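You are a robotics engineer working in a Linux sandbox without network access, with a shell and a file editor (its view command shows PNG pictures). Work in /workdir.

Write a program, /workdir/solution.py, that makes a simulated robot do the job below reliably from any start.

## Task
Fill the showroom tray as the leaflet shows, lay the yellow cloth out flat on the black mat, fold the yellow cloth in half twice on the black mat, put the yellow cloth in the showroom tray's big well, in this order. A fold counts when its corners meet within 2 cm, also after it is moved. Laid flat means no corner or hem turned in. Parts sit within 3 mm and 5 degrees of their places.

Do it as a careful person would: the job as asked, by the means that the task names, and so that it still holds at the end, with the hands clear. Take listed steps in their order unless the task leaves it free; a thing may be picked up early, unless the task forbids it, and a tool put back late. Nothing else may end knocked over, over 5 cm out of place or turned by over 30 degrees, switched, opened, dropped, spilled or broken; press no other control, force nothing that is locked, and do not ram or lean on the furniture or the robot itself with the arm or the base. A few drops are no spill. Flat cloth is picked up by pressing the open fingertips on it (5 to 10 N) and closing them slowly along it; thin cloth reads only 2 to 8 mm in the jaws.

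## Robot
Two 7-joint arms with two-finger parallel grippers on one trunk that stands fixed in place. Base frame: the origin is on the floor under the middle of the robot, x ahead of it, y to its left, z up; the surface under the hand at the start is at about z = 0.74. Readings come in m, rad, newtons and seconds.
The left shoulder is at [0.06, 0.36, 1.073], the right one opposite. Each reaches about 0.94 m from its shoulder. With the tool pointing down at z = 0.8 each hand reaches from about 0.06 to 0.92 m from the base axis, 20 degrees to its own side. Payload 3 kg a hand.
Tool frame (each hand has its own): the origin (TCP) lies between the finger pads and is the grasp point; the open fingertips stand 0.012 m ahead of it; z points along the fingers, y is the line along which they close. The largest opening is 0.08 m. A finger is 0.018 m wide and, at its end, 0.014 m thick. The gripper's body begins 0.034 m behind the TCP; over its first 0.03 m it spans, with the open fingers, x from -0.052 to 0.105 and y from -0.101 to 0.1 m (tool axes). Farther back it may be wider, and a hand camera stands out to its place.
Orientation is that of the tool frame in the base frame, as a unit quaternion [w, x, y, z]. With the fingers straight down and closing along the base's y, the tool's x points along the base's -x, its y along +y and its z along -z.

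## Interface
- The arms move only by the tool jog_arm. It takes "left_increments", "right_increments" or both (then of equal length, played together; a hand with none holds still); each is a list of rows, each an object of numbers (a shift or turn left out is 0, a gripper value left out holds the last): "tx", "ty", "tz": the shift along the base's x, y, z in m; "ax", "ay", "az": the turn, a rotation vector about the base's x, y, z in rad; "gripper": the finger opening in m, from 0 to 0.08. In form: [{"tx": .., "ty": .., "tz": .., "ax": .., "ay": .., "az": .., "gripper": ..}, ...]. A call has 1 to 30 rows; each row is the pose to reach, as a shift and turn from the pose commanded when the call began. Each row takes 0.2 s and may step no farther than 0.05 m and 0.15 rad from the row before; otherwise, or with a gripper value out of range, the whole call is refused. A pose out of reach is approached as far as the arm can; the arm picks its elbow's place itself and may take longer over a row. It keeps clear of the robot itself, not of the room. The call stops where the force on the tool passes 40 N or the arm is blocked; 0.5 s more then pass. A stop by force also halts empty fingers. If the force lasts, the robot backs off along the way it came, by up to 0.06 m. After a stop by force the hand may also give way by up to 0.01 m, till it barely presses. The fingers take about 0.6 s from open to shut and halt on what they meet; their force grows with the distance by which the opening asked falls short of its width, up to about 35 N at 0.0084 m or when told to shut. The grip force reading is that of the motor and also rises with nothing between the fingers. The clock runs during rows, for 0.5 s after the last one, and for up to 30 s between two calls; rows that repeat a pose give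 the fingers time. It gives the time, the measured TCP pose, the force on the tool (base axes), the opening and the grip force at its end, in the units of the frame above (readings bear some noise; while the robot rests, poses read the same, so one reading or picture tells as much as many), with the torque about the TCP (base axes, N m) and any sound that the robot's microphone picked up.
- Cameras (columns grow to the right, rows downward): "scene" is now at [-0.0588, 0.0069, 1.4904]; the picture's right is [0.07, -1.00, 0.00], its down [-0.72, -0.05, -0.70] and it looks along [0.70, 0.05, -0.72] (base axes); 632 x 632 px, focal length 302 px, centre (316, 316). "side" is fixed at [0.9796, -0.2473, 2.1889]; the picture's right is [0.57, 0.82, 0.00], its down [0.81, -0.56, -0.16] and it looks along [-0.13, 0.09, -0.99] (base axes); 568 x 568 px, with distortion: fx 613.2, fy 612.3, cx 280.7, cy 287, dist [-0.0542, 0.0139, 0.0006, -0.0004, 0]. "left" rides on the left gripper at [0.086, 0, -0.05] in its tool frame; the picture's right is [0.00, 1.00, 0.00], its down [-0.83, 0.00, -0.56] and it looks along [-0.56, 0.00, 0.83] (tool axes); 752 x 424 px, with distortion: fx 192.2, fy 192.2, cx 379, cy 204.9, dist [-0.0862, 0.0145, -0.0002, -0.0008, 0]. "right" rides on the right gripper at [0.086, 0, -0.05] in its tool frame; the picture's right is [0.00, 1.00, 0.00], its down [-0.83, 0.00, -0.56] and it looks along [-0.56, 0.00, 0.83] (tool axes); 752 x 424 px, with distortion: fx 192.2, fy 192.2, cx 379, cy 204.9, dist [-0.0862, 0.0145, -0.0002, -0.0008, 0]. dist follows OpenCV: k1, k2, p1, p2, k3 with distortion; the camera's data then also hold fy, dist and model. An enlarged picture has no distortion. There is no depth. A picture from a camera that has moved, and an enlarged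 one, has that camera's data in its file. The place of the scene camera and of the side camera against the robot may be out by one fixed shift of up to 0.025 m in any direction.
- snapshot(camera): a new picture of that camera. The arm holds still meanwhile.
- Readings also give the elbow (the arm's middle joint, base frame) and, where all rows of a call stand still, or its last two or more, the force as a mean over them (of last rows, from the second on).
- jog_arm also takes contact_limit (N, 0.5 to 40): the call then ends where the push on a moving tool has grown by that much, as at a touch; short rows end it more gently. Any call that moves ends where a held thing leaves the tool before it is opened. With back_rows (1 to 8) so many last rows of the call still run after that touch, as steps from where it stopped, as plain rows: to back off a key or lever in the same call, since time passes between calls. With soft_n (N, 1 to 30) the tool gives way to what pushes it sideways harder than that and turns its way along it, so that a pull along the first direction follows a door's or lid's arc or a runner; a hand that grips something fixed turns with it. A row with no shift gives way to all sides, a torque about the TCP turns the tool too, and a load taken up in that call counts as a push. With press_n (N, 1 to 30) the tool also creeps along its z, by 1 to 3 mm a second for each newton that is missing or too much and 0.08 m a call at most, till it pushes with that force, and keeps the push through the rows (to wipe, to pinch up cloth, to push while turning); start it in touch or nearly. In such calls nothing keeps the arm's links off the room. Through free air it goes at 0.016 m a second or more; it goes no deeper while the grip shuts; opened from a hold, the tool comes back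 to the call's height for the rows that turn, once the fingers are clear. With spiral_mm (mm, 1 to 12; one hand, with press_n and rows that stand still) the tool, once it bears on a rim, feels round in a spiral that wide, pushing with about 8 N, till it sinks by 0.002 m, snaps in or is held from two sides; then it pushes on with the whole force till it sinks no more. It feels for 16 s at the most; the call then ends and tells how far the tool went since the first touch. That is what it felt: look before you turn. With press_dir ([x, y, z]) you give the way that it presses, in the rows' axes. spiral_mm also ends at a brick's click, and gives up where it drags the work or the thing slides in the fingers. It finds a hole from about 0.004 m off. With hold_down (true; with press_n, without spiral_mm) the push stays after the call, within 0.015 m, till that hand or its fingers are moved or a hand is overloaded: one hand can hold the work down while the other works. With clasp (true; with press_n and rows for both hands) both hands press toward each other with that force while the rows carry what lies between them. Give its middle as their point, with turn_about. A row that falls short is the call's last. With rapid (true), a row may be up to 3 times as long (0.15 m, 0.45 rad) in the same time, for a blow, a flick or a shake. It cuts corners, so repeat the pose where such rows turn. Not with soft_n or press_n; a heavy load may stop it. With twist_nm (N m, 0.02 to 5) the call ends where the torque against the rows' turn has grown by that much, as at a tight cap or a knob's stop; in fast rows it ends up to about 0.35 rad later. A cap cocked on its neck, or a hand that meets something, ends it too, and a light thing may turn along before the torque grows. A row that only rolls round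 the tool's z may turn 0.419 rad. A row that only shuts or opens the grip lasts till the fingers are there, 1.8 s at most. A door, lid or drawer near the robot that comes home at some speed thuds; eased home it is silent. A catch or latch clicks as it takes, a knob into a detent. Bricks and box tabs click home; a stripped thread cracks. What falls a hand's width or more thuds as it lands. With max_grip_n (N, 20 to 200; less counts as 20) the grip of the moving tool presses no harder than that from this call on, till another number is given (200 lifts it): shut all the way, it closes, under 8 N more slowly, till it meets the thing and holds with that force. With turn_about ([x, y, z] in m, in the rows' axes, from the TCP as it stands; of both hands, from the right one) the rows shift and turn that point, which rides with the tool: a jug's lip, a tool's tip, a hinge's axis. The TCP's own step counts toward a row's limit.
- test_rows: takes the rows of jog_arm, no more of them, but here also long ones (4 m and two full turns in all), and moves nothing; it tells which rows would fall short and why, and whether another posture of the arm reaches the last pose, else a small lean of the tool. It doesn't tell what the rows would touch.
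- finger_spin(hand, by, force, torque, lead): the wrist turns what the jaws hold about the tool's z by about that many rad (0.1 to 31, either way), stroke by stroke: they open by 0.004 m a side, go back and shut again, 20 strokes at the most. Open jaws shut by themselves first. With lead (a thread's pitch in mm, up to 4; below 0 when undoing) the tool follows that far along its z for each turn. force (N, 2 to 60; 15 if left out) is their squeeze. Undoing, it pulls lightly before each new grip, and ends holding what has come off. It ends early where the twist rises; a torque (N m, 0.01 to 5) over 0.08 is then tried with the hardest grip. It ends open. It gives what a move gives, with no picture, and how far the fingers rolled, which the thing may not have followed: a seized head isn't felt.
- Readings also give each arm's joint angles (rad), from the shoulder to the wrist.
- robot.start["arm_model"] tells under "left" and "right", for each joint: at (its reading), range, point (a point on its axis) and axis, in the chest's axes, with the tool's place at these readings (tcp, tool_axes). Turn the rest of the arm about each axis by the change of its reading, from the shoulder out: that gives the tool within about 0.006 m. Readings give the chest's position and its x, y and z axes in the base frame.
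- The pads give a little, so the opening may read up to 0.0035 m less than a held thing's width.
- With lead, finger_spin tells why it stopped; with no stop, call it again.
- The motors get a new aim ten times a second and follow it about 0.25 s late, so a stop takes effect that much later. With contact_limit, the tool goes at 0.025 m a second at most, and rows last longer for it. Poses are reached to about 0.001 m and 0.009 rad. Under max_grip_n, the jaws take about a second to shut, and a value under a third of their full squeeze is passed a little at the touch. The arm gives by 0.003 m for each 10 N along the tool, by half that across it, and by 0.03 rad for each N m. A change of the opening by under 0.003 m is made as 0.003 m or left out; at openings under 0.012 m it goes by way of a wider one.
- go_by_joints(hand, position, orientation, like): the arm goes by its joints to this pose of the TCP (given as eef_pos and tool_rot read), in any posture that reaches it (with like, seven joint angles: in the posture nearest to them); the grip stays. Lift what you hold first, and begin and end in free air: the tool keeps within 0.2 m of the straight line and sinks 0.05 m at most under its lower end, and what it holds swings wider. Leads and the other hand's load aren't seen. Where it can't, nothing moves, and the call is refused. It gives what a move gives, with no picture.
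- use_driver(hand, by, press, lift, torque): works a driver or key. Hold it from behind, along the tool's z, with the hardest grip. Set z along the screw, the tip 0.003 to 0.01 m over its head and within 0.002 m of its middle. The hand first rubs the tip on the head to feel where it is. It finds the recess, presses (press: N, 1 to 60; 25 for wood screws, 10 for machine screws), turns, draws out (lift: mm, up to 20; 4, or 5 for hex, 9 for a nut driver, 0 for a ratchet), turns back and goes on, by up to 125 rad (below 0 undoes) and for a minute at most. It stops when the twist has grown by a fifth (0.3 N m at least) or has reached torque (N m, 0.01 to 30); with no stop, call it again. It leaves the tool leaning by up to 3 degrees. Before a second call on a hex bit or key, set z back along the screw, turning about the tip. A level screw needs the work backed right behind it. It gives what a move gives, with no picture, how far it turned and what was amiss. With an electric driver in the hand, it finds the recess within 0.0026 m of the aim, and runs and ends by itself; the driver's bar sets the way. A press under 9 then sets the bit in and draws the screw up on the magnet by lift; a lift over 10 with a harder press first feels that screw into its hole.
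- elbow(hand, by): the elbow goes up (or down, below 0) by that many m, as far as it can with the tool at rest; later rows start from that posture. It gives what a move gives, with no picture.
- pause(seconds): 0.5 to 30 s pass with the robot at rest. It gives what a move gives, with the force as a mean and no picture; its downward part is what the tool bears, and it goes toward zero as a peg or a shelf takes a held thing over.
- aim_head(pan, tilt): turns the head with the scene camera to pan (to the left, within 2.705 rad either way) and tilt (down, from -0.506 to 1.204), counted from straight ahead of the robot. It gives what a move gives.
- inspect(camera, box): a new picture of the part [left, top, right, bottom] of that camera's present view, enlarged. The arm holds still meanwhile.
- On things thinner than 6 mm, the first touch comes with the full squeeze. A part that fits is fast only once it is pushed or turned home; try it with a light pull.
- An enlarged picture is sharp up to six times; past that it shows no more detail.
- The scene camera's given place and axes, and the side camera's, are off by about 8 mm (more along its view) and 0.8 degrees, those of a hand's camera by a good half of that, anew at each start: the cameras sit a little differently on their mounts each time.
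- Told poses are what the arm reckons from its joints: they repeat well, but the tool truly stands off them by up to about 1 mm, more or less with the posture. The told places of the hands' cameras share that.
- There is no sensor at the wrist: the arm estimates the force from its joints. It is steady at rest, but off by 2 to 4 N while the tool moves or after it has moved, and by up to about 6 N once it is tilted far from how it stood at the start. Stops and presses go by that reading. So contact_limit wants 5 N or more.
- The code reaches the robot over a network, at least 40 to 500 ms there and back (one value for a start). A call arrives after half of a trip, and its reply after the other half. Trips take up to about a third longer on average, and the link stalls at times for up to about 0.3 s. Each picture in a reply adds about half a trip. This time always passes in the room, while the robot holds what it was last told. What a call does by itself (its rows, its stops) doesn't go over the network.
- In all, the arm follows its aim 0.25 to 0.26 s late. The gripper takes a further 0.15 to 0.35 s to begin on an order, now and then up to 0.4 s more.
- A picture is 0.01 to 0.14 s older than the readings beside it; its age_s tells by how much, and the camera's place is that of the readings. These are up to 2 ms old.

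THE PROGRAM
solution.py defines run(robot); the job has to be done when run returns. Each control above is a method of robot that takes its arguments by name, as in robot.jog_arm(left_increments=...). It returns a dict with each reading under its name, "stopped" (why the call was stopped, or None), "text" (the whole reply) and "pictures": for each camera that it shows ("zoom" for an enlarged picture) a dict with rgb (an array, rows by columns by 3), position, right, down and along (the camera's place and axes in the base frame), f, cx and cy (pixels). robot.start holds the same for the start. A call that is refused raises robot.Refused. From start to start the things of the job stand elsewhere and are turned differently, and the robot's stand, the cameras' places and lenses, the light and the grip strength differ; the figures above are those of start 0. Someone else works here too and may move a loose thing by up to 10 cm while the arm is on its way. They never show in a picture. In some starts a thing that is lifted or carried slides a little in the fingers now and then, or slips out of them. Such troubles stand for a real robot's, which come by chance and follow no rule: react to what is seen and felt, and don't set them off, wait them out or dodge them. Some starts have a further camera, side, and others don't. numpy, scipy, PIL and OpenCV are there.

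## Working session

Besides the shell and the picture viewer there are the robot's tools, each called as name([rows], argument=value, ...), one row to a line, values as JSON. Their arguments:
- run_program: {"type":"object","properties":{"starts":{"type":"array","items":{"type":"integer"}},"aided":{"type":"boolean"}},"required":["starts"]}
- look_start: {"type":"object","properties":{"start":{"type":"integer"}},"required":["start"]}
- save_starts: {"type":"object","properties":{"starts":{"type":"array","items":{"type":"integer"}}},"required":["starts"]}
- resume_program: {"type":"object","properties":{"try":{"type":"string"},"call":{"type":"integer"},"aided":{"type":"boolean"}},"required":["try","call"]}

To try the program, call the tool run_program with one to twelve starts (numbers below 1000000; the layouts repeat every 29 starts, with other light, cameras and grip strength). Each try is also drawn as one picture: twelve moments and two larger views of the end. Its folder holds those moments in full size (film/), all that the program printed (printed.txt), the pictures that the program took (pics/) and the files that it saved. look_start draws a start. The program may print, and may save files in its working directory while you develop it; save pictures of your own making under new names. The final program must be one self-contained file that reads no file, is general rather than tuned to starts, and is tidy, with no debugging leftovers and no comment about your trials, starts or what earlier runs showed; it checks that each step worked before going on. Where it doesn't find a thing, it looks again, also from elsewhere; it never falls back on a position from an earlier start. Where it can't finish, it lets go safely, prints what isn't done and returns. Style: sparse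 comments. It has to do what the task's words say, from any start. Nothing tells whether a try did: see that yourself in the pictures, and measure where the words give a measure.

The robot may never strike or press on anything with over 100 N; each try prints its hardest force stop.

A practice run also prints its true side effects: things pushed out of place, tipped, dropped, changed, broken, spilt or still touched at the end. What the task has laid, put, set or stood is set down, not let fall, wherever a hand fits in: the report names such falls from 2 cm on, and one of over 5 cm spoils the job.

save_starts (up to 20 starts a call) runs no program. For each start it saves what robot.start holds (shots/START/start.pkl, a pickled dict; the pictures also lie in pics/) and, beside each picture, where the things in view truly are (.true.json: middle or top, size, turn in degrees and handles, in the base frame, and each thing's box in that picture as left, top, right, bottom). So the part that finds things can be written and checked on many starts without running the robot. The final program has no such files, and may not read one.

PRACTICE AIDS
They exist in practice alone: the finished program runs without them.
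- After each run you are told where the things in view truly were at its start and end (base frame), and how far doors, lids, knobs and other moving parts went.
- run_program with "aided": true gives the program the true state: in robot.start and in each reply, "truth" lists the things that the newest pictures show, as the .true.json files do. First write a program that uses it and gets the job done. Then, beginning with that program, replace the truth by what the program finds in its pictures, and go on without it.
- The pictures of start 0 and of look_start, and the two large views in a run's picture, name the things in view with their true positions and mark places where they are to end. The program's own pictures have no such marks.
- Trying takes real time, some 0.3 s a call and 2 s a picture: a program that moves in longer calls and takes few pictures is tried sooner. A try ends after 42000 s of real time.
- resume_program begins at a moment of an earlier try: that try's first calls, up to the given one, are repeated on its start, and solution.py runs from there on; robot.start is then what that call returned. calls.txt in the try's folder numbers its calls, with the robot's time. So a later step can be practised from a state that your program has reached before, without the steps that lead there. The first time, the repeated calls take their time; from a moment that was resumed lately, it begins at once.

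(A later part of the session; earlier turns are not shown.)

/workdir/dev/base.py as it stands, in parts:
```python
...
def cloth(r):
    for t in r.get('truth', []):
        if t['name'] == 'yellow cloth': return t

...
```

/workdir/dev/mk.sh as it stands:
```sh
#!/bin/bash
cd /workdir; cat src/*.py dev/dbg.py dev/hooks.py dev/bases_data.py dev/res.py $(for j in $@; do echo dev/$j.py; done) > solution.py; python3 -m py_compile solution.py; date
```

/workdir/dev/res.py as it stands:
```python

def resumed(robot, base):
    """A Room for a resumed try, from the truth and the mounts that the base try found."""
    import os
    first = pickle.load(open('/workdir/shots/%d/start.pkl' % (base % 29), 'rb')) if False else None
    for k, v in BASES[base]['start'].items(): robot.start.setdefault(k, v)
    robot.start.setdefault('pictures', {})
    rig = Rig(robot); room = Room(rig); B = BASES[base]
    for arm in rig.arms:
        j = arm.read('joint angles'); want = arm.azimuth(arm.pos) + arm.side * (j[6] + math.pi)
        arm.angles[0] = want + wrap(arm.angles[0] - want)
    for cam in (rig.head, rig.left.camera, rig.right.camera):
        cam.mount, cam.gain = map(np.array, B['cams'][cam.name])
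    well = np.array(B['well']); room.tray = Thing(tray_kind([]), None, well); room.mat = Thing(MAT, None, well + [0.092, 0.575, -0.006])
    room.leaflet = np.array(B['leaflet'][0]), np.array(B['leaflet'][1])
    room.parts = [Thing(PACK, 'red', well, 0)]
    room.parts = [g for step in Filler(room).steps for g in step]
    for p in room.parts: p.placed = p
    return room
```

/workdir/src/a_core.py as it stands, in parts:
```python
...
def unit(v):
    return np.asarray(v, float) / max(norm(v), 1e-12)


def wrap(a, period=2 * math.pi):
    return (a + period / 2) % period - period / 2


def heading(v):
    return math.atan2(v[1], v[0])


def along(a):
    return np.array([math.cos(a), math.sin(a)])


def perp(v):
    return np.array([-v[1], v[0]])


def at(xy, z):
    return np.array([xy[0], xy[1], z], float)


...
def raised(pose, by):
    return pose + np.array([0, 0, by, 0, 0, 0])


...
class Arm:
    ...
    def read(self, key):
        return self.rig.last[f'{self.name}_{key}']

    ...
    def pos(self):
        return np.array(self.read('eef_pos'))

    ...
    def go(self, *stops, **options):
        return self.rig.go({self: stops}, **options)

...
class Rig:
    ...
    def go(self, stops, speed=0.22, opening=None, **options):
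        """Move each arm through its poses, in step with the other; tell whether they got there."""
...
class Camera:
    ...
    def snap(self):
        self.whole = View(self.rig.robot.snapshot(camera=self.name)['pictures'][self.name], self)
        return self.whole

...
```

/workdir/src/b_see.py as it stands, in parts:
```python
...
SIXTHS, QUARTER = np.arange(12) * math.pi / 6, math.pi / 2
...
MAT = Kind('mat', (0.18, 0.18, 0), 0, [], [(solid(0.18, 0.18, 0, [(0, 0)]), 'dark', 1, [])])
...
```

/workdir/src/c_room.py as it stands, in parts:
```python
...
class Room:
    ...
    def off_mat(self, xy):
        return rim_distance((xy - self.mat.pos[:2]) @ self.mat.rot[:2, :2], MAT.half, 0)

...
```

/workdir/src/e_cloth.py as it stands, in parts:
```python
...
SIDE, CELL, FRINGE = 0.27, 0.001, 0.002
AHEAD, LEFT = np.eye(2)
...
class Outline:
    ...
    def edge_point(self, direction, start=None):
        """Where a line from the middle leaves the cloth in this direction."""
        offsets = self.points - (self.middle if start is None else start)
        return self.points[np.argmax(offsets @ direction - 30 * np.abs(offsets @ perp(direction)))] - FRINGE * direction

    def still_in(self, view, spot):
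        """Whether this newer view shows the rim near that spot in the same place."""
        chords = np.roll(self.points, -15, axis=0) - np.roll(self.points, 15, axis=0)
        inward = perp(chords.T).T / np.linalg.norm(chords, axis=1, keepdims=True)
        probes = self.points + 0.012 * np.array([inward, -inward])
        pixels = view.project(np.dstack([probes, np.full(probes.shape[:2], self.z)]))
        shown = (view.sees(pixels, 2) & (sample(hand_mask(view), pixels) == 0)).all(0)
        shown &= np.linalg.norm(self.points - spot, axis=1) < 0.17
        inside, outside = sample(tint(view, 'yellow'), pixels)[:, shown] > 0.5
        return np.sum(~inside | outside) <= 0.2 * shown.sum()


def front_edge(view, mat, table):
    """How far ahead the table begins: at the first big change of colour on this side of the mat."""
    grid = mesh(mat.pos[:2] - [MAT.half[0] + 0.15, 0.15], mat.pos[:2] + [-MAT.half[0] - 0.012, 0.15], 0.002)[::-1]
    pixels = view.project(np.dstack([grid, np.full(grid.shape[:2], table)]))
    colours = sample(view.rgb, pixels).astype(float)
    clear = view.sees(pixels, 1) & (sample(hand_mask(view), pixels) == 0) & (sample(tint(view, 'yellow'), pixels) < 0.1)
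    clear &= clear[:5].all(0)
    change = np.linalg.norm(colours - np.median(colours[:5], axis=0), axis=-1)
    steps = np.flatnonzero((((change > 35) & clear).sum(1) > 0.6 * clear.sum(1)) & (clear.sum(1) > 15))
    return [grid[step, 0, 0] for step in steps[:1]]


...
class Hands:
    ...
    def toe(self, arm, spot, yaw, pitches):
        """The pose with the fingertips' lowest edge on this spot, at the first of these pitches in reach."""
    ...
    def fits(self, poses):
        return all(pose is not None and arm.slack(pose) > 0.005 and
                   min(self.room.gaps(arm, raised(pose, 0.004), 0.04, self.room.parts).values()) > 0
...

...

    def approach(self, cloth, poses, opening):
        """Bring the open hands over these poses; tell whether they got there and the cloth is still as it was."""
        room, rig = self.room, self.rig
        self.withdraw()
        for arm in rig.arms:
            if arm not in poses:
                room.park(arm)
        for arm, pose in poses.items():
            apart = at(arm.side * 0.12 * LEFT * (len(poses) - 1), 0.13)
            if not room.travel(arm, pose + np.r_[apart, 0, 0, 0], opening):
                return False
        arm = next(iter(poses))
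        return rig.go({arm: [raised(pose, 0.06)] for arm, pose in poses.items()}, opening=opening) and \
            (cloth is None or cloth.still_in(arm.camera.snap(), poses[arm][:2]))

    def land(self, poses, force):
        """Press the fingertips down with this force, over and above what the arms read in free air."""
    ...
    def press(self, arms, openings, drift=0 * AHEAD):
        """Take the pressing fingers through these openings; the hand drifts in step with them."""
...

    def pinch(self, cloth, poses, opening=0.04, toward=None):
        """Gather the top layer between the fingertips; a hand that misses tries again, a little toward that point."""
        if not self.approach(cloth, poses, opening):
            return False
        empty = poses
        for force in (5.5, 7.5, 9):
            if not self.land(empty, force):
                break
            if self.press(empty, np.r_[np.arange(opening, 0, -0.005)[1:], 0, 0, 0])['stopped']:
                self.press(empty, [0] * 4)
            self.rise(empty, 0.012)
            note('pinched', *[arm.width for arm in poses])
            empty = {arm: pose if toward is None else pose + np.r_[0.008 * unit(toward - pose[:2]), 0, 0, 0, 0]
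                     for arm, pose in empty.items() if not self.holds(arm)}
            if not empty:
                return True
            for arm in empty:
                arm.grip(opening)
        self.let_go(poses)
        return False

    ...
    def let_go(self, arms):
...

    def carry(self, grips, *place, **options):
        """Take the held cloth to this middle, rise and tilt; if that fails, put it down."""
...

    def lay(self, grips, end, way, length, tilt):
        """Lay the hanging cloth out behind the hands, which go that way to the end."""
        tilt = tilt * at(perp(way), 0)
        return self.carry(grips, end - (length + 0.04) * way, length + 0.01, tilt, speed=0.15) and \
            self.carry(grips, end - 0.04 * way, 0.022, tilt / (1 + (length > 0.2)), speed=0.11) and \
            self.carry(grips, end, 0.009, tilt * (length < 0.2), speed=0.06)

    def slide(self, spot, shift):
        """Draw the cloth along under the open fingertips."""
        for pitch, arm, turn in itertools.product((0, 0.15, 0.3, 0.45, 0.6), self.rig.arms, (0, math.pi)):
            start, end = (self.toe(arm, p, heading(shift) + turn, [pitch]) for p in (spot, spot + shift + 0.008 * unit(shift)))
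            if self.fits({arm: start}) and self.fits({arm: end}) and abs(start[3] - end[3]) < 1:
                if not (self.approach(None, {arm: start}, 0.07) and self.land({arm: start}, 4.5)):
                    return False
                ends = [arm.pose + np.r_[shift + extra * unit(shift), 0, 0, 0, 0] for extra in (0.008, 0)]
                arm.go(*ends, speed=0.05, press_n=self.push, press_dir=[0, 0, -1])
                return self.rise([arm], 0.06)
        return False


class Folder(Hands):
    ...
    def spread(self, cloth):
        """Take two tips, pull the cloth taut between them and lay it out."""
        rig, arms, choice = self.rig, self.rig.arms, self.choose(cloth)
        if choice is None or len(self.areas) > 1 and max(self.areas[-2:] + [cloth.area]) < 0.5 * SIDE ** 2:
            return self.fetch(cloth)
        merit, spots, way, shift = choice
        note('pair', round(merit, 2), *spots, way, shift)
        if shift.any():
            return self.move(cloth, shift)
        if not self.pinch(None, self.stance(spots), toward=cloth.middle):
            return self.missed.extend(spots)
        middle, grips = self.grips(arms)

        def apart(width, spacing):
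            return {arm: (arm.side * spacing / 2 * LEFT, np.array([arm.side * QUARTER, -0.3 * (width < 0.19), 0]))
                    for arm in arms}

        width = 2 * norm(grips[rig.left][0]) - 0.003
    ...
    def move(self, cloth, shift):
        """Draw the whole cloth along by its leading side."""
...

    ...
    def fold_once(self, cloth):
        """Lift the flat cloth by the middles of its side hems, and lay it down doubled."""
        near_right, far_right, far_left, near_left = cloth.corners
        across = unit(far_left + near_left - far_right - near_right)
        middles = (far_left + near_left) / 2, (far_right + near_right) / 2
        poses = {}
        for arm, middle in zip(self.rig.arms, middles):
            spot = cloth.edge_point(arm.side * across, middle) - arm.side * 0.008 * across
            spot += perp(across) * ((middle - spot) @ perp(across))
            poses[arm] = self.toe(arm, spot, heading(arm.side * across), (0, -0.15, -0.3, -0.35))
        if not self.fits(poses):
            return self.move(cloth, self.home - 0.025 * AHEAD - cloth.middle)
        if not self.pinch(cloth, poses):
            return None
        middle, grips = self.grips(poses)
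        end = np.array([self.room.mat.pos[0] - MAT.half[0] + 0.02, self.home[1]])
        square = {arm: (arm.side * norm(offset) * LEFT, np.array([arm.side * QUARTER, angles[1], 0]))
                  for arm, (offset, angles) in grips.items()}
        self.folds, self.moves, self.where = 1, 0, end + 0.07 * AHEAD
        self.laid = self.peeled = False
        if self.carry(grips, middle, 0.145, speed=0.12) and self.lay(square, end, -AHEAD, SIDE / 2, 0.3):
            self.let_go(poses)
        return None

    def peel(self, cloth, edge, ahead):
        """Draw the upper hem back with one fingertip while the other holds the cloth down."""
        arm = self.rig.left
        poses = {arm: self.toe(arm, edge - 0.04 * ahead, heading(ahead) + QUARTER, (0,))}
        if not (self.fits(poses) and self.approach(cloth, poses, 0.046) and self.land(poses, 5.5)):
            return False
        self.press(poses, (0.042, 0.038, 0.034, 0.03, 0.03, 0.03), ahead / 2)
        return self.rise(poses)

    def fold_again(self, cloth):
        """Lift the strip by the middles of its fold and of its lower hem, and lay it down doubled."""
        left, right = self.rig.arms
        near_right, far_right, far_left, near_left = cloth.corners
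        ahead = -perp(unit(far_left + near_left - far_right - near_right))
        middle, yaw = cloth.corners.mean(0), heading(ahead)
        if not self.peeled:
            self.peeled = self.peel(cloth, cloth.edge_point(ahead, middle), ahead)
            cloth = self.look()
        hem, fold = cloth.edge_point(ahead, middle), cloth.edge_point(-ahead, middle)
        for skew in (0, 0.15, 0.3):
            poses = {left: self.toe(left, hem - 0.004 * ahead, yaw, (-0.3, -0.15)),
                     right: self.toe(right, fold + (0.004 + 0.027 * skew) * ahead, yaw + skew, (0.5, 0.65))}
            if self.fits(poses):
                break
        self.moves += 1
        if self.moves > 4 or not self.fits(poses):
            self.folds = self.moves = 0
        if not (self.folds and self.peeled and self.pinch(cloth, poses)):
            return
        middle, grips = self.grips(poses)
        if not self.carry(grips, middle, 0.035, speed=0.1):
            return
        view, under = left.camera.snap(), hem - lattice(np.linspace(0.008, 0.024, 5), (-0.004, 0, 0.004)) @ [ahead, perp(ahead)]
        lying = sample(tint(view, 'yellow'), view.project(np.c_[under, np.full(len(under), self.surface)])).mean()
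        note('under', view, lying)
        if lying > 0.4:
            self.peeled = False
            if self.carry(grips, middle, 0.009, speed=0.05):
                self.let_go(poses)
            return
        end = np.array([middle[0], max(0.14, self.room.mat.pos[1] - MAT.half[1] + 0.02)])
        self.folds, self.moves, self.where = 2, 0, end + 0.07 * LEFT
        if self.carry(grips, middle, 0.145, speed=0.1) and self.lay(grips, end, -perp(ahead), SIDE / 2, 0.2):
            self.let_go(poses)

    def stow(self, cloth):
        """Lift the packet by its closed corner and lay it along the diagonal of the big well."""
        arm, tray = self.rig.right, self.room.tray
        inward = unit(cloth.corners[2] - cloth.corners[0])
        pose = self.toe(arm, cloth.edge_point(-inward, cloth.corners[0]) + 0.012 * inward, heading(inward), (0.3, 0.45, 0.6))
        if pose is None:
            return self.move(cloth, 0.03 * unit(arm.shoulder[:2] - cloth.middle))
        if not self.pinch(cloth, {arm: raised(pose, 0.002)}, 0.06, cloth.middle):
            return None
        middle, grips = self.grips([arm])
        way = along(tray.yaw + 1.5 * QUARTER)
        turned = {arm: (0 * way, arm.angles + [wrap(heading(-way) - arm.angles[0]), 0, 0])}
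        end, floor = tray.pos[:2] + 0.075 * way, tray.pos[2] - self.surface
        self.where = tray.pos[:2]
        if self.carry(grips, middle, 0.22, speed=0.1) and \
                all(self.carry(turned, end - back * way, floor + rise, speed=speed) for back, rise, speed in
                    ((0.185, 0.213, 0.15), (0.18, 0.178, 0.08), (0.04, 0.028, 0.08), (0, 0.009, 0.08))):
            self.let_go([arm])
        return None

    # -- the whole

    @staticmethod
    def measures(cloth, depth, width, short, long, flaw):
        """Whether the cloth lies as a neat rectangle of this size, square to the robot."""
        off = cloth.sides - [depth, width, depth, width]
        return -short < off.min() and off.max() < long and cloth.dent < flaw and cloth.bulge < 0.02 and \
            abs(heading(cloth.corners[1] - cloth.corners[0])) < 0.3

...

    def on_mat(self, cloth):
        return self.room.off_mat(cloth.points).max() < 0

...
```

```bash
cd /workdir && python3 - <<'EOF'
import re
p='src/e_cloth.py'; s=open(p).read()
# drop still_in
a=s.index("    def still_in(self"); b=s.index("def front_edge")
s=s[:a].rstrip()+"\n\n\n"+s[b:]
s=s.replace('''    def approach(self, cloth, poses, opening):
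        """Bring the open hands over these poses; tell whether they got there and the cloth is still as it was."""''','''    def approach(self, poses, opening):
        """Bring the open hands over these poses; tell whether they got there."""''')
s=s.replace('''        arm = next(iter(poses))
        return rig.go({arm: [raised(pose, 0.06)] for arm, pose in poses.items()}, opening=opening) and \\
            (cloth is None or cloth.still_in(arm.camera.snap(), poses[arm][:2]))
''','''        return rig.go({arm: [raised(pose, 0.06)] for arm, pose in poses.items()}, opening=opening)
''')
s=s.replace('''    def pinch(self, cloth, poses, opening=0.04, toward=None):
        """Gather the top layer between the fingertips; a hand that misses tries again, a little toward that point."""
        if not self.approach(cloth, poses, opening):
            return False
        empty = poses
''','''    def pinch(self, poses, toward=None, drift=0 * AHEAD):
        """Gather the top layer between the fingertips; a hand that misses tries again, a little toward that point."""
        empty, opening = poses, 0.04
        if not self.approach(poses, opening):
            return False
''')
s=s.replace("[1:], 0, 0, 0])['stopped']:","[1:], 0, 0, 0], drift)['stopped']:")
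s=s.replace("self.approach(None, ","self.approach(").replace("self.approach(cloth, ","self.approach(").replace("self.pinch(None, ","self.pinch(").replace("self.pinch(cloth, ","self.pinch(")
s=s.replace('''    def lay(self, grips, end, way, length, tilt):''','''    def lay(self, grips, end, way, length, tilt, drag=0.04):''')
s=s.replace("end - (length + 0.04) * way, length + 0.01","end - (length + drag) * way, length + 0.01").replace("end - 0.04 * way, 0.022","end - drag * way, 0.022")
s=s.replace('''edge - 0.04 * ahead, heading(ahead) + QUARTER, (0,))}
        if not (self.fits(poses) and self.approach(poses, 0.046) and self.land(poses, 5.5)):
            return False
        self.press(poses, (0.042, 0.038, 0.034, 0.03, 0.03, 0.03), ahead / 2)''','''edge - 0.043 * ahead, heading(ahead) + QUARTER, (0,))}
        if not (self.fits(poses) and self.approach(poses, 0.052) and self.land(poses, 5.5)):
            return False
        self.press(poses, (0.048, 0.044, 0.04, 0.035, 0.03, 0.03, 0.03), ahead / 2)''')
s=s.replace("def peel(self, cloth, edge, ahead)","def peel(self, edge, ahead)").replace("self.peel(cloth, cloth.edge_point","self.peel(cloth.edge_point")
s=s.replace("hem - 0.004 * ahead, yaw","hem - 0.003 * ahead, yaw").replace("if lying > 0.4:","if lying > 0.1:")
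s=s.replace("max(0.14, self.room.mat.pos[1] - MAT.half[1] + 0.02)])","max(0.135, self.room.mat.pos[1] - MAT.half[1] + 0.012)])")
s=s.replace('''        if self.carry(grips, middle, 0.145, speed=0.1) and self.lay(grips, end, -perp(ahead), SIDE / 2, 0.2):''','''        if self.carry(grips, middle, 0.145, speed=0.1) and \\
                self.lay(grips, end, -perp(ahead), SIDE / 2, 0.2, min(0.085, 0.225 - end[1])):''')
a=s.index("    def stow(self"); b=s.index("    # -- the whole")
s=s[:a]+'''    def stow(self, cloth):
        """Roll the packet's folded edge up between the fingertips, and lay it out in the big well."""
        arm, tray = self.rig.right, self.room.tray
        near_right, far_right, far_left, near_left = cloth.corners
        inward, way = unit(far_left + near_left - far_right - near_right), -along(tray.yaw)
        poses = {arm: self.toe(arm, cloth.edge_point(-inward) + 0.008 * inward, heading(inward) + QUARTER, (0, -0.15, -0.3))}
        if not self.fits(poses):
            return self.move(cloth, 0.03 * unit(arm.shoulder[:2] - cloth.middle))
        if not self.pinch(poses, drift=-inward / 2):
            return None
        middle, grips = self.grips(poses)
        turned = {arm: (0 * way, np.array([arm.angles[0] + wrap(heading(way) - heading(-inward)), 0, 0]))}
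        end, floor, self.where = tray.pos[:2] + 0.052 * way, tray.pos[2] - self.surface, tray.pos[:2]
        stops = (0.175, 0.16, 0.12), (0.16, 0.125, 0.08), (0.04, 0.03, 0.08), (0, 0.012, 0.06)
        if self.carry(grips, middle, 0.17, speed=0.07) and \\
                all(self.carry(turned, end - back * way, floor + rise, 0.2 * at(perp(way), 0), speed=speed)
                    for back, rise, speed in stops):
            self.let_go(poses)
        return None

'''+s[b:]
s=s.replace('''    def on_mat(self, cloth):
        return self.room.off_mat(cloth.points).max() < 0''','''    def on_mat(self, cloth):
        return self.room.off_mat(cloth.points).max() < 0.008 * bool(self.folds)''')
open(p,'w').write(s)
EOF
grep -n "LOOK\| > \|taut\|pair" runs/048_start141/log.txt | cut -c1-220; cat dev/x.py | head -40; cat dev/own.py
```

```text
116:620 LOOK f0 30% at [780 175] sides [ 69 197  87 231] diag [193 257] dent 5 bulge 41 | open 0.26 gaps [ 85 133 137 109 217  50] top 0.806
117:620  > spread
118:620   pair 2.29 [0.7308 0.1757] [0.8396 0.0971] -1.0 [-0.1139 -0.1123]
119:620  > move [-0.114 -0.112]
120:652 LOOK f0 50% at [703  94] sides [157 261  72 243] diag [278 268] dent 11 bulge 56 | open 0.45 gaps [ 71 205 183 224 256 209] top 0.788
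121:652  > spread
122:652   pair 3.3 [0.7305 0.236 ] [0.6142 0.057 ] -1.0 [ 0. -0.]
125:678   taut 0.251 0.164 0.4
126:698 LOOK f0 51% at [767  34] sides [221 280  14 264] diag [269 287] dent 2 bulge 33 | open 0.46 gaps [ 21 208 192 247 223 232] top 0.773
127:698  > spread
128:698   pair 1.48 [0.6603 0.0277] [ 0.8003 -0.0879] -1.0 [-0.  0.]
132:734   taut 0.17 0.232 0.48
133:763 LOOK f0 46% at [ 744 -243] sides [171 248 101 222] diag [287 249] dent 36 bulge 23 | open 0.43 gaps [112 255 189 132 196 240] top 0.793
134:763  > fetch
137:806 LOOK f0 42% at [611  90] sides [104 264  71 314] diag [330 269] dent 37 bulge 81 | open 0.4 gaps [125 209 143 183 324  73] top 0.77
138:806  > spread
139:806   pair 2.66 [0.5483 0.0544] [0.6693 0.0219] -1.0 [ 0. -0.]
142:836   taut 0.114 0.152 0.28
143:859 LOOK f0 37% at [757  50] sides [201 183 176  73] diag [225 215] dent 33 bulge 41 | open 0.35 gaps [142 168 103  16  98 157] top 0.771
144:859  > spread
145:859   pair 1.47 [0.765  0.1247] [ 0.7416 -0.0204] -1.0 [-0. -0.]
149:891   taut 0.188 0.184 0.4
150:917 LOOK f0 46% at [763  39] sides [253  43 227 242] diag [277 243] dent 16 bulge 23 | open 0.42 gaps [235 211 219   9 225 237] top 0.777
151:917  > spread
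152:917  > fetch
155:961 LOOK f0 42% at [672  85] sides [ 78 314  46 307] diag [295 336] dent 15 bulge 64 | open 0.38 gaps [200 165 162 178 334  43] top 0.771
156:961  > spread
157:961   pair 0.92 [0.6262 0.0967] [ 0.7395 -0.0215] -1.0 [-0. -0.]
160:995   taut 0.157 0.172 0.47
161:1021 LOOK f0 60% at [738  57] sides [175 243 165 235] diag [276 310] dent 33 bulge 23 | open 0.55 gaps [145 236 165 182 299 211] top 0.773
162:1021  > spread
163:1021   pair 3.42 [0.6742 0.1639] [ 0.6676 -0.0358] -1.0 [ 0. -0.]
166:1045   taut 0.241 0.24 0.82
167:1067 LOOK f0 78% at [606 102] sides [213 257 186 268] diag [316 342] dent 1 bulge 16 | open 0.75 gaps [216 270 190 239 347 300] top 0.754
168:1067  > move [0.12 0.  ]
169:1084 LOOK f0 99% at [694  99] sides [277 270 221 268] diag [344 385] dent 2 bulge 37 | open 0.93 gaps [271 267 232 239 384 324] top 0.764
170:1084  > spread
171:1084   pair 4.23 [0.5875 0.2249] [ 0.5844 -0.0105] -1.0 [ 0. -0.]
174:1108   taut 0.239 0.236 0.83
175:1129 LOOK f0 91% at [702  25] sides [243 274 220 272] diag [369 346] dent 3 bulge 21 | open 0.88 gaps [219 263 189 241 347 299] top 0.764
176:1129  > spread
177:1129   pair 2.52 [0.6256 0.1389] [ 0.6069 -0.0949] -1.0 [0. 0.]
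181:1164   taut 0.234 0.22 0.79
182:1186 LOOK f0 78% at [603 119] sides [205 272 188 269] diag [344 325] dent 0 bulge 15 | open 0.75 gaps [222 269 218 258 356 330] top 0.748
183:1186  > move [0.127 0.   ]
184:1203 LOOK f0 103% at [697 117] sides [269 271 241 276] diag [388 359] dent 1 bulge 18 | open 0.96 gaps [270 267 241 258 387 344] top 0.76
185:1203  > spread
186:1203   pair 3.1 [0.81   0.2415] [ 0.5888 -0.0162] -1.0 [-0. -0.]
188:1226   taut 0.351 0.156 0.46
189:1246 LOOK f0 54% at [765  78] sides [ 12 392   4 393] diag [392 393] dent 3 bulge 167 | open 0.52 gaps [256 259 239 261 394  24] top 0.761
190:1246  > spread
191:1246   pair 1.33 [0.8218 0.2476] [0.681  0.0903] -1.0 [-0. -0.]
194:1268   taut 0.212 0.232 0.75
195:1290 LOOK f0 76% at [605  82] sides [207 263 208 244] diag [322 333] dent 2 bulge 15 | open 0.74 gaps [265 210 237 235 349 321] top 0.761
196:1290  > move [0.119 0.   ]
197:1307 LOOK f0 98% at [691  74] sides [264 264 257 256] diag [349 386] dent 7 bulge 13 | open 0.92 gaps [268 257 244 265 389 341] top 0.763
198:1307  > spread
199:1307   pair 3.81 [0.782 0.191] [ 0.8081 -0.0362] 1.0 [-0. -0.]
202:1332   taut 0.224 0.236 0.82
203:1354 LOOK f0 94% at [701  28] sides [242 264 250 266] diag [348 374] dent 8 bulge 17 | open 0.88 gaps [265 232 245 245 373 323] top 0.766
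204:1354  > spread
205:1354   pair 1.67 [0.5982 0.1538] [ 0.6194 -0.0804] -1.0 [ 0. -0.]
208:1377   taut 0.233 0.228 0.81
209:1400 LOOK f0 77% at [603  92] sides [185 270 206 272] diag [329 339] dent 1 bulge 13 | open 0.74 gaps [270 220 247 214 352 323] top 0.751
210:1400  > move [0.129 0.   ]
211:1417 LOOK f0 103% at [698  94] sides [244 270 271 277] diag [366 385] dent 4 bulge 23 | open 0.97 gaps [269 271 250 245 380 351] top 0.756
212:1417  > spread
213:1417   pair 3.01 [0.8151 0.2035] [ 0.7963 -0.0307] 1.0 [-0. -0.]
216:1440   taut 0.225 0.236 0.86
217:1462 LOOK f0 94% at [697  28] sides [238 282 254 263] diag [350 382] dent 8 bulge 14 | open 0.88 gaps [268 227 249 218 365 316] top 0.767
218:1462  > spread
219:1462   pair 2.72 [0.8019 0.1445] [ 0.8013 -0.1012] 1.0 [-0.  0.]
222:1495   taut 0.246 0.216 0.8
223:1516 LOOK f0 94% at [717  40] sides [241 280 238 264] diag [340 383] dent 2 bulge 15 | open 0.87 gaps [266 215 251 214 364 304] top 0.766

def corners(tag, room, cam=None, keep=True):
    v = cam.snap() if cam else room.rig.head.zoom(cube(at(room.mat.pos[:2] - [0.09, 0.05], 0.8), [0.12, 0.18, 0.1]))
    im = v.rgb[..., ::-1].copy()
    if cam: im = im[:, 164:588].copy()
    cv2.putText(im, '%s %.0f' % (tag, SPY[0].t), (5, 30), 0, 1.0, (0, 0, 255), 2); SHOTS.append(im); sheet(330, 4)
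    print('%.0f' % SPY[0].t, tag, np.round(SPY[0].own() * 1000).astype(int).tolist(), gaps4(), 'w', [a.width for a in room.rig.arms])
    return v
def anchor_peel(F, edge, ahead, draw=0.018, opening=0.046, inside=0.003, force=7):
    L = F.rig.left
    pose = F.toe(L, edge - (inside + 0.014 + opening / 2) * ahead, heading(ahead) + QUARTER, (0,))
    assert F.touch_down(None, {L: pose}, opening, force)
    ws = np.linspace(opening, opening - draw, 5)[1:]
    rows = [{'gripper': float(w), 'tx': float((w - opening) / 2 * ahead[0]), 'ty': float((w - opening) / 2 * ahead[1])} for w in np.r_[ws, ws[-1], ws[-1]]]
    L.opening = ws[-1]; F.rig.jog({L: rows}, press_n=force, press_dir=[0, 0, -1], max_grip_n=200)
    F.rise([L])
def verbose(rig):
    plain = rig.jog
    def f(rows, **o):
        r = plain(rows, **o)
        if VERB[0]:
            for a in rows: print('      %.1f' % r['time_s'], a.name, len(rows[a]), o.get('press_n', ''), a.pos, np.round(a.angles, 2), 'F', a.read('ft_force'), 'J', np.round(a.read('joint angles'), 2), r['text'][-160:].replace('\n', '|') if r['stopped'] else '')
        return r
    rig.jog = f
VERB = [True]
def peek(tag, F, arm, spot, yaw, half=0.04):
    room = F.room; t = at(spot, F.surface)
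    room.aim(arm, t, [t + at(0.07 * along(yaw), 0.15), t + [0, 0, 0.17]], 0.08)
    v = arm.camera.zoom(cube(t, [half, half, 0.005])); im = v.rgb[..., ::-1].copy(); h, w = im.shape[:2]; im = im[:, (w - h) // 2:(w + h) // 2].copy()
    cv2.putText(im, '%s %.0f' % (tag, SPY[0].t), (5, 30), 0, 1.0, (0, 0, 255), 2); SHOTS.append(im); sheet(330, 4)
    print('%.0f' % SPY[0].t, tag, np.round(SPY[0].own() * 1000).astype(int).tolist(), gaps4(), SPY[0].cloth['top_z'])
def iron(F, arm, start, way, force=7, sweep=0.066):
    pose = min((F.toe(arm, start, heading(way) + s * QUARTER, (0,)) for s in (1, -1)), key=lambda p: 9 if p is None else abs(p[3] - arm.angles[0]))
    if not F.touch_down(None, {arm: pose}, 0.012, force): return print('no touch')
    ws = np.r_[np.linspace(0.012, 0.012 + sweep, 12)[1:], 0.012 + sweep, 0.012 + sweep]
    rows = [{'gripper': float(w), 'tx': float((w - 0.012) / 2 * way[0]), 'ty': float((w - 0.012) / 2 * way[1])} for w in ws]
    arm.opening = ws[-1]; F.rig.jog({arm: rows}, press_n=force, press_dir=[0, 0, -1], max_grip_n=200); F.rise([arm])
import sys,pickle,numpy as np,cv2,re
sys.path.insert(0,'/workdir'); sys.path.insert(0,'/workdir/dev')
import solution as S, off
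rows=[]
for spec in sys.argv[1:]:
    run,ts=spec.split(':'); V=pickle.load(open(f'/workdir/runs/{run}/views.pkl','rb')); W=off.views_of(run) if 0 else None
    row=[]
    for t in map(int,ts.split(',')):
        tag,d=min(V,key=lambda v:abs(int(v[0].split('@')[1])-t))
        c=[x for x in d['things'] if 'cloth' in x['name']][0]; own=np.array(c['own_corners'])
        print(run,tag,np.round(own*1000).astype(int).tolist(),c['top_z'])
        v=S.View.__new__(S.View); v.__dict__.update(d); v.rgb=cv2.imdecode(d['png'],1); v.camera=type('C',(),dict(mount=d['mount']))
        m=np.array(c['centre'][:2]); h=0.1 if np.ptp(own[:,1])<0.1 else 0.15; n=375
        g=np.stack(np.meshgrid(m[0]+np.linspace(h,-h,n),m[1]+np.linspace(h,-h,n),indexing='ij'),-1)
        im=S.sample(v.rgb,v.project(np.dstack([g,np.full((n,n),.75)])))[...,::-1].copy()
        for k,q in enumerate(own):
            p=v.on_plane(v.project(q),.75); p=(int((m[1]+h-p[1])/2/h*n),int((m[0]+h-p[0])/2/h*n)); cv2.circle(im,p,4,(255,0,0),1); cv2.putText(im,str(k),p,0,.5,(0,0,255),1)
        cv2.putText(im,'%s %d'%(run[-3:],t),(2,18),0,.6,(0,0,255),2); rows.append(im)
rows+=[0*rows[0]]*(-len(rows)%4)
cv2.imwrite('/workdir/tmp/m1.png',np.vstack([np.hstack(rows[k:k+4]) for k in range(0,len(rows),4)]))
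```

```bash
cd /workdir && dev/mk.sh m_cloth k2 && python3 dev/own.py 048_start141:1084,1129,1203,1307,1354,1417,1462,1516
```

```text
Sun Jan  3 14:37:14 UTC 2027
048_start141 view_of/look@1084 [[831, -34, 743], [560, -25, 747], [564, 242, 743], [792, 201, 758]] 0.764
048_start141 view_of/look@1129 [[582, -107, 752], [801, -102, 753], [802, 161, 757], [615, 132, 751]] 0.764
048_start141 view_of/look@1203 [[568, -28, 744], [837, -4, 743], [823, 263, 743], [585, 229, 760]] 0.76
048_start141 view_of/look@1307 [[835, -54, 743], [803, 212, 743], [546, 206, 753], [571, -37, 763]] 0.763
048_start141 view_of/look@1354 [[834, -100, 745], [807, 164, 744], [575, 169, 747], [591, -75, 761]] 0.766
048_start141 view_of/look@1417 [[818, -49, 748], [842, 219, 743], [572, 241, 746], [576, -9, 756]] 0.756
048_start141 view_of/look@1462 [[811, -110, 742], [801, 158, 743], [574, 167, 743], [595, -81, 756]] 0.767
048_start141 view_of/look@1516 [[819, -105, 743], [814, 161, 755], [601, 186, 743], [609, -64, 757]] 0.766
```

View /workdir/tmp/m1.png

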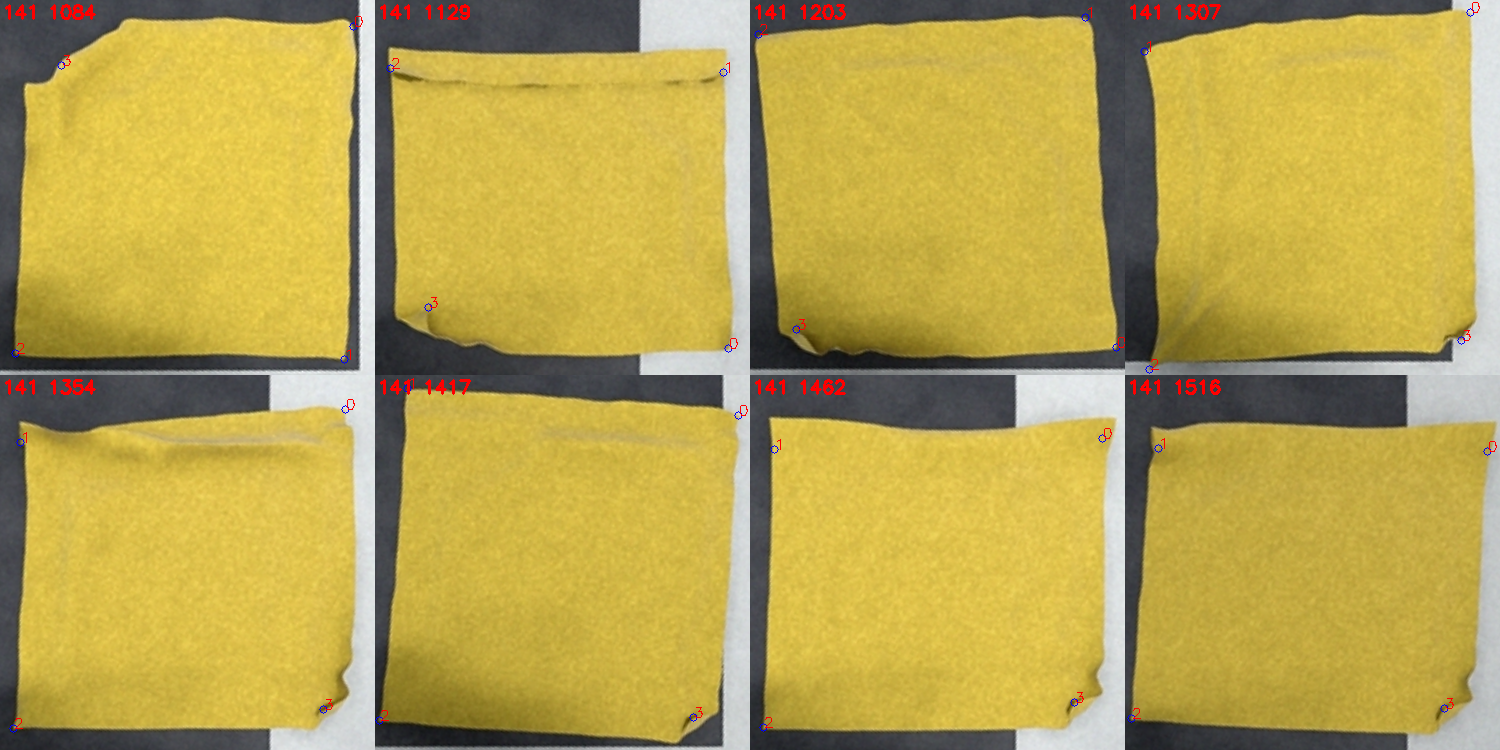

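```bash
cd /workdir && for s in 117 126 139; do echo == $s; grep -v "check\|Traceback\|File \|^    \w" runs/048_start$s/log.txt | cut -c1-230 | tail -n +18 | tail -42; done
```

```text
== 117
1031   lowered purple strap pack [-0.0002 -0.0001  0.0359] [-1.0, 0.7, 3.5]
   [1033.3] stopped in row 2 (right hand): the force on the tool changed by as much as was asked; the commanded pose now lies on the row's line, as far along as the tool got
1033   lowered purple strap pack [-0.0003 -0.0002  0.0356] [1.7, 1.6, 2.4]
   [1035.9] stopped in row 3 (right hand): the force on the tool changed by as much as was asked; the commanded pose now lies on the row's line, as far along as the tool got
1036   lowered purple strap pack [-0.     -0.0005  0.0355] [-0.2, -1.4, 4.9]
   [1038.2] stopped in row 2 (right hand): the force on the tool changed by as much as was asked; the commanded pose now lies on the row's line, as far along as the tool got
1038   lowered purple strap pack [ 0.0004 -0.0005  0.0357] [0.3, -1.3, 1.8]
   [1040.7] stopped in row 3 (right hand): the force on the tool changed by as much as was asked; the commanded pose now lies on the row's line, as far along as the tool got
1041   lowered purple strap pack [ 0.0001 -0.001   0.0356] [-0.4, 0.0, 4.1]
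   [1043.4] stopped in row 2 (right hand): the force on the tool changed by as much as was asked; the commanded pose now lies on the row's line, as far along as the tool got
1043   lowered purple strap pack [0.001  0.0001 0.0354] [0.7, 0.1, 1.7]
1047   hand: shift [ 0.7  0.1 -0.6] err [-0.6 -0.1  0.7] yaw -180 tilt 0/1 s0.83 w 0.0373 TRUE slide [-0.  0. -0.]
1052   lowered purple strap pack [0.0006 0.     0.0004] [1.1, -1.1, 2.2]
1055   down: [0.3 0.7] err [0.2 0.3 0.7] yaw -179 tilt 0/0 s0.86 true-goal [-0.2  0.  -0.7] -102.0
1058   TRAY seen-old [1.3 0.6 0. ] yaw 0.006 0.0091 s0.83 seen-true [ 2.3 -0.1  0.7]
1058 MOVE right purple strap pack [ 0.5922 -0.3087] yaw -3.3 pitch 0.0 0.0 -> [ 0.6212 -0.4207  0.8007 -3.1356]
1071   hand: shift [0.2 0.  0.6] err [-0.  -0.3  0. ] yaw -180 tilt 0/1 s0.81 w 0.0373 TRUE slide [-0.  0. -1.]
   [1072.9] stopped in row 3 (right hand): the force on the tool changed by as much as was asked; the commanded pose now lies on the row's line, as far along as the tool got
1073   lowered purple strap pack [ 0.0001 -0.0002  0.036 ] [0.5, -1.2, 1.7]
   [1075.2] stopped in row 2 (right hand): the force on the tool changed by as much as was asked; the commanded pose now lies on the row's line, as far along as the tool got
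1075   lowered purple strap pack [ 0.0002 -0.0004  0.0357] [0.4, 0.9, 1.7]
   [1077.6] stopped in row 2 (right hand): the force on the tool changed by as much as was asked; the commanded pose now lies on the row's line, as far along as the tool got
1078   lowered purple strap pack [-0.0002 -0.0002  0.0356] [0.6, 0.4, 2.4]
   [1080.0] stopped in row 2 (right hand): the force on the tool changed by as much as was asked; the commanded pose now lies on the row's line, as far along as the tool got
1080   lowered purple strap pack [0.0007 0.0001 0.0356] [0.2, -0.1, 2.2]
   [1082.4] stopped in row 2 (right hand): the force on the tool changed by as much as was asked; the commanded pose now lies on the row's line, as far along as the tool got
1082   lowered purple strap pack [ 0.001  -0.0004  0.0355] [1.0, 1.2, 2.4]
   [1084.9] stopped in row 2 (right hand): the force on the tool changed by as much as was asked; the commanded pose now lies on the row's line, as far along as the tool got
1085   lowered purple strap pack [0.0005 0.0004 0.0354] [2.4, 1.7, 3.2]
   [1087.5] stopped in row 3 (right hand): the force on the tool changed by as much as was asked; the commanded pose now lies on the row's line, as far along as the tool got
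1088   lowered purple strap pack [ 0.0013 -0.0004  0.0354] [-1.7, -0.7, 3.2]
1091   hand: shift [ 1.1  0.6 -0.5] err [-0.7 -0.6  0.8] yaw 180 tilt 0/0 s0.77 w 0.0373 TRUE slide [-0.  1. -0.]
1096   lowered purple strap pack [ 0.0004  0.0006 -0.0004] [-0.1, 0.3, 0.6]
1099   down: [0.6 0.5] err [ 1.  -0.   0.7] yaw -180 tilt 0/0 s0.86 true-goal [-1.2  0.6 -0.7] -101.0
1102   TRAY seen-old [-0.1 -0.   0. ] yaw 0.0064 0.006 s0.84 seen-true [ 2.2 -0.1  0.7]
1102 MOVE right purple strap pack [ 0.592 -0.308] yaw -3.3 pitch 0.0 0.0 -> [ 0.6212 -0.4207  0.8007 -3.1356]
1106   gone green strap pack 0.8636364
                                        ~~~~~~~~~^^^^^^
    ~~~~~~~~~~~~~~~~~^^
    ~~~~~~~~~^^^^^^
    ~~~~~~~~~~~^^^^^^^^^^^^^^^^^^^^^^^^^^^^^^^^^^^^^^^^^^^^^^^^^^^^^^^^
<run_path>.Trouble: not found: green strap pack
== 126
433   lowered red watch head [-0.0002 -0.0003  0.0006] [-0.1, -0.8, -0.2]
436   down: [0.6 0.7] err [-0.1  0.8  0.4] yaw 1 tilt 0/0 s0.73 true-goal [-0.  -1.3 -0.4] -90.0
436 MOVE right purple watch head [0.761  0.1037] yaw 0.7 pitch 0.35 0.35 -> [ 0.7724 -0.2437  0.7675 -3.144 ]
457   hand: shift [-0.   0.1 -0.6] err [-0.2  0.2 -0.1] yaw -1 tilt 0/1 s0.67 w 0.0319 TRUE slide [ 0. -0.  1.]
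460   lowered purple watch head [-0.0004  0.0002 -0.0001] [-0.9, -3.1, 2.7]
464   down: [0.1 0.4] err [0.4 0.3 0.4] yaw -1 tilt 0/0 s0.62 true-goal [-0.3 -0.3 -0.4] -90.0
464 MOVE right purple strap pack [0.5601 0.1117] yaw -1.5 pitch 0.0 0.0 -> [ 0.618  -0.3698  0.7999 -1.5732]
487   hand: shift [ 0.6 -0.   0.1] err [ 0.7 -0.5  0.1] yaw 180 tilt 0/0 s0.74 w 0.0215 TRUE slide [-1. -0. -0.]
493   lowered purple strap pack [ 0.0001 -0.0003  0.0008] [-1.9, 0.3, 1.4]
496   down: [0.3 0.2] err [-0.  -0.2 -0.1] yaw -0 tilt 0/0 s0.79 true-goal [-0.  -0.2  0.1] -90.0
496 MOVE right red strap pack [ 0.6372 -0.1789] yaw -2.6 pitch 0.0 0.0 -> [ 0.706  -0.37    0.7999 -1.5732]
510   hand: shift [-2.1 -0.2 -0.8] err [-0.1 -1.8 12.1] yaw 0 tilt 1/16 s0.42 w 0.0211 TRUE slide [  0.   4. -11.]
   [513.3] stopped in row 3 (right hand): the force on the tool changed by as much as was asked; the commanded pose now lies on the row's line, as far along as the tool got
513   lowered red strap pack [ 0.0007 -0.001   0.0206] [-0.4, -0.4, 0.4]
   [516.7] stopped in row 3 (right hand): the force on the tool changed by as much as was asked; the commanded pose now lies on the row's line, as far along as the tool got
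517   lowered red strap pack [ 0.0001 -0.0011  0.0195] [-1.4, -0.5, 2.0]
   [519.1] stopped in row 2 (right hand): the force on the tool changed by as much as was asked; the commanded pose now lies on the row's line, as far along as the tool got
519   lowered red strap pack [ 0.0006 -0.0009  0.021 ] [-1.2, -2.2, 3.4]
   [521.4] stopped in row 2 (right hand): the force on the tool changed by as much as was asked; the commanded pose now lies on the row's line, as far along as the tool got
521   lowered red strap pack [-0.0001  0.001   0.0209] [-1.9, -0.6, 2.1]
   [524.8] stopped in row 3 (right hand): the force on the tool changed by as much as was asked; the commanded pose now lies on the row's line, as far along as the tool got
525   lowered red strap pack [ 0.0009 -0.0007  0.0199] [-1.9, 0.5, 0.5]
   [528.1] stopped in row 3 (right hand): the force on the tool changed by as much as was asked; the commanded pose now lies on the row's line, as far along as the tool got
528   lowered red strap pack [0.0003 0.0001 0.019 ] [-1.5, 0.0, 1.0]
   [530.4] stopped in row 2 (right hand): the force on the tool changed by as much as was asked; the commanded pose now lies on the row's line, as far along as the tool got
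530   lowered red strap pack [ 0.0002 -0.0038  0.0205] [-0.9, -0.5, 1.7]
536   hand: shift [-0.2 -0.3  1.3] err [-0.8  0.2  8.7] yaw -0 tilt 1/11 s0.40 w 0.0211 TRUE slide [  1.  -0. -10.]
   [539.3] stopped in row 5 (right hand): the force on the tool changed by as much as was asked; the commanded pose now lies on the row's line, as far along as the tool got
539   lowered red strap pack [0.0001 0.0009 0.0134] [-0.9, -0.1, 1.4]
542   down: [8.3 0.8] err [ 0.2  0.4 -0.1] yaw -1 tilt 0/0 s0.81 true-goal [6.7 4.  0.1] 30.0
545   TRAY seen-old [ 0.8 -0.8  0. ] yaw -0.0005 -0.0024 s0.62 seen-true [ 1.1 -0.2 -0.1]
545 MOVE right red strap pack [ 0.6442 -0.1746] yaw -2.6 pitch 0.0 0.0 -> [ 0.706  -0.37    0.7999 -1.5732]
560   hand: shift [-5.7 -0.  -0. ] err [  2.5 -23.9   9.3] yaw -1 tilt 0/60 s0.07 w 0.0207 TRUE slide [-2. 30. -9.]
   [564.2] stopped in row 8 (right hand): the held thing left the tool; the commanded pose is now the measured one
564   lowered red strap pack [ 0.0004 -0.0001 -0.0014] [-2.1, 0.0, 1.0]
567   down: [22.5  0.4] err [-12.3 -50.7   3.9] yaw -154 tilt 0/63 s0.06 true-goal [10.  73.  -3.9] 64.0
570   TRAY seen-old [ 0.7 -1.1  0. ] yaw -0.0021 -0.0024 s0.60 seen-true [ 1.  -0.5 -0.1]
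                                        ~~~~~~~~~^^^^^^
    ~~~~~~~~~~~~~~~~~^^
    ~~~~~~~~~^^^^^^
    ~~~~~~~~~~~^^^^^^^^
<run_path>.Trouble: not found: red strap pack
== 139
281   lowered orange watch head [ 0.0002  0.0004 -0.0001] [-0.4, -0.3, 1.6]
284   down: [0.7 0.6] err [-0.6  0.7  1. ] yaw -1 tilt 0/0 s0.68 true-goal [ 0.2 -0.1 -1. ] -90.0
284 MOVE right purple watch head [0.5468 0.0682] yaw 0.8 pitch 0.5 0.5 -> [ 0.7698 -0.2408  0.7685 -1.572 ]
300   hand: shift [0.7 0.1 0.1] err [ 0.6 -0.5  0.8] yaw -1 tilt 1/1 s0.68 w 0.0377 TRUE slide [-1. -0. -1.]
304   lowered purple watch head [-0.0005  0.0003  0.0002] [1.3, 0.3, -0.2]
307   down: [0.4 0.4] err [0.7 0.5 1. ] yaw 0 tilt 0/0 s0.66 true-goal [-0.8 -0.1 -1. ] -90.0
307 MOVE right red strap pack [0.7219 0.0286] yaw -0.8 pitch 0.0 0.0 -> [ 0.6379 -0.1797  0.8005 -1.0472]
321   hand: shift [0.3 0.1 0.3] err [ 0.6  0.4 -0.2] yaw 0 tilt 0/1 s0.77 w 0.0215 TRUE slide [-1. -1. -0.]
324   lowered red strap pack [-0.0001  0.0002 -0.    ] [0.5, -0.7, 3.6]
327   down: [0.3 0.2] err [ 1.1 -0.4  0.5] yaw 0 tilt 0/0 s0.86 true-goal [-0.9  0.7 -0.5] 120.0
327 MOVE right red watch head [ 0.6475 -0.0242] yaw -1.5 pitch 0.0 0.0 -> [ 0.7697 -0.3679  0.7657 -3.1428]
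341   hand: shift [ 0.4 -0.4  0.8] err [ 0.2 -0.3 -0.4] yaw 0 tilt 0/0 s0.58 w 0.0316 TRUE slide [-1. -0. -0.]
344   lowered red watch head [0.0005 0.0004 0.0001] [-0.4, -0.6, 1.6]
347   down: [0.6 0.9] err [ 0.2 -0.2  1. ] yaw 1 tilt 0/0 s0.73 true-goal [ 0.3 -0.1 -1. ] -90.0
347 MOVE right purple strap pack [ 0.7916 -0.101 ] yaw -4.4 pitch 0.0 0.0 -> [ 0.6378 -0.2897  0.8005 -4.1888]
362   hand: shift [ 1.1 -0.9  0.3] err [-0.6  0.9  0.4] yaw 0 tilt 0/0 s0.80 w 0.0371 TRUE slide [-1. -0. -1.]
366   lowered purple strap pack [ 0.0007 -0.0005  0.0003] [0.4, -1.7, 1.5]
368   down: [0.3 0.5] err [-0.3  1.   0.5] yaw -1 tilt 0/0 s0.84 true-goal [ 0.2 -1.3 -0.5] 30.0
368 MOVE right green watch head [ 0.7197 -0.0537] yaw 0.1 pitch 0.35 0.35 -> [ 0.7678 -0.1819  0.7681 -0.0012]
387   hand: shift [ 0.8 -0.3 -0.4] err [0.2 0.6 0.5] yaw 0 tilt 0/0 s0.64 w 0.0316 TRUE slide [ 0. -0.  0.]
390   lowered green watch head [-0.0002  0.0001 -0.0002] [-1.2, -0.4, 3.0]
393   down: [0.9 0.2] err [-0.2  1.   1. ] yaw 0 tilt 0/0 s0.80 true-goal [ 0.1 -0.1 -1. ] -90.0
393 MOVE right red strap pack [ 0.6381 -0.1794] yaw -4.2 pitch 0.0 0.0 -> [ 0.7057 -0.3703  0.8005 -4.7136]
412   hand: shift [0.5 0.  0.4] err [-0.5  1.3 -0.3] yaw 0 tilt 0/1 s0.75 w 0.0215 TRUE slide [ 1. -1. -0.]
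415   lowered red strap pack [0.0005 0.0001 0.    ] [-1.4, -0.4, 1.2]
418   down: [0.1 0. ] err [-0.3  0.8  0.5] yaw 180 tilt 0/0 s0.80 true-goal [ 0.3 -0.7 -0.5] 90.0
418 MOVE right purple strap pack [ 0.6377 -0.29  ] yaw -2.6 pitch 0.0 0.0 -> [ 0.6177 -0.3702  0.8005 -1.572 ]
430   hand: shift [ 0.7 -0.4  0.3] err [ 0.8 -0.7  0.8] yaw -0 tilt 0/1 s0.80 w 0.0215 TRUE slide [-0.  0. -1.]
433   lowered purple strap pack [-0.0002 -0.      0.0002] [1.2, -1.3, 1.8]
436   down: [1.1 0.4] err [0.6 0.5 0.5] yaw 180 tilt 0/0 s0.81 true-goal [ 0.3  0.2 -0.5] 90.0
436 MOVE right green strap pack [ 0.7903 -0.029 ] yaw -0.4 pitch 0.2 0.2 -> [ 0.5737 -0.3701  0.8005 -0.0012]
454   hand: shift [-0.1 -0.2  0.2] err [ 0.5  0.8 -0.5] yaw -180 tilt 0/0 s0.81 w 0.0371 TRUE slide [-0. -1.  0.]
458   lowered green strap pack [ 0.0002 -0.0005  0.0004] [-0.4, -2.4, 0.8]
460   down: [0.6 0.2] err [-0.6  1.4  0.5] yaw 0 tilt 0/0 s0.81 true-goal [ 0.3 -0.9 -0.5] -90.0
460 MOVE right orange strap pack [0.6182 0.0834] yaw -1.6 pitch 0.0 0.0 -> [ 0.6617 -0.3702  0.8005 -3.1428]
   [479.4] stopped in row 8 (right hand): the held thing left the tool; the commanded pose is now the measured one
479   carry failed orange strap pack 0.0 stopped in row 8 (right hand): the held thing left the tool; the commanded pose is now the measured one
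                                        ~~~~~~~~~^^^^^^
    ~~~~~~~~~~~~~~~~~^^
    ~~~~~~~~~^^^^^^
    ~~~~~~~~~~~^^^^^^^^
<run_path>.Trouble: not found: orange strap pack
```

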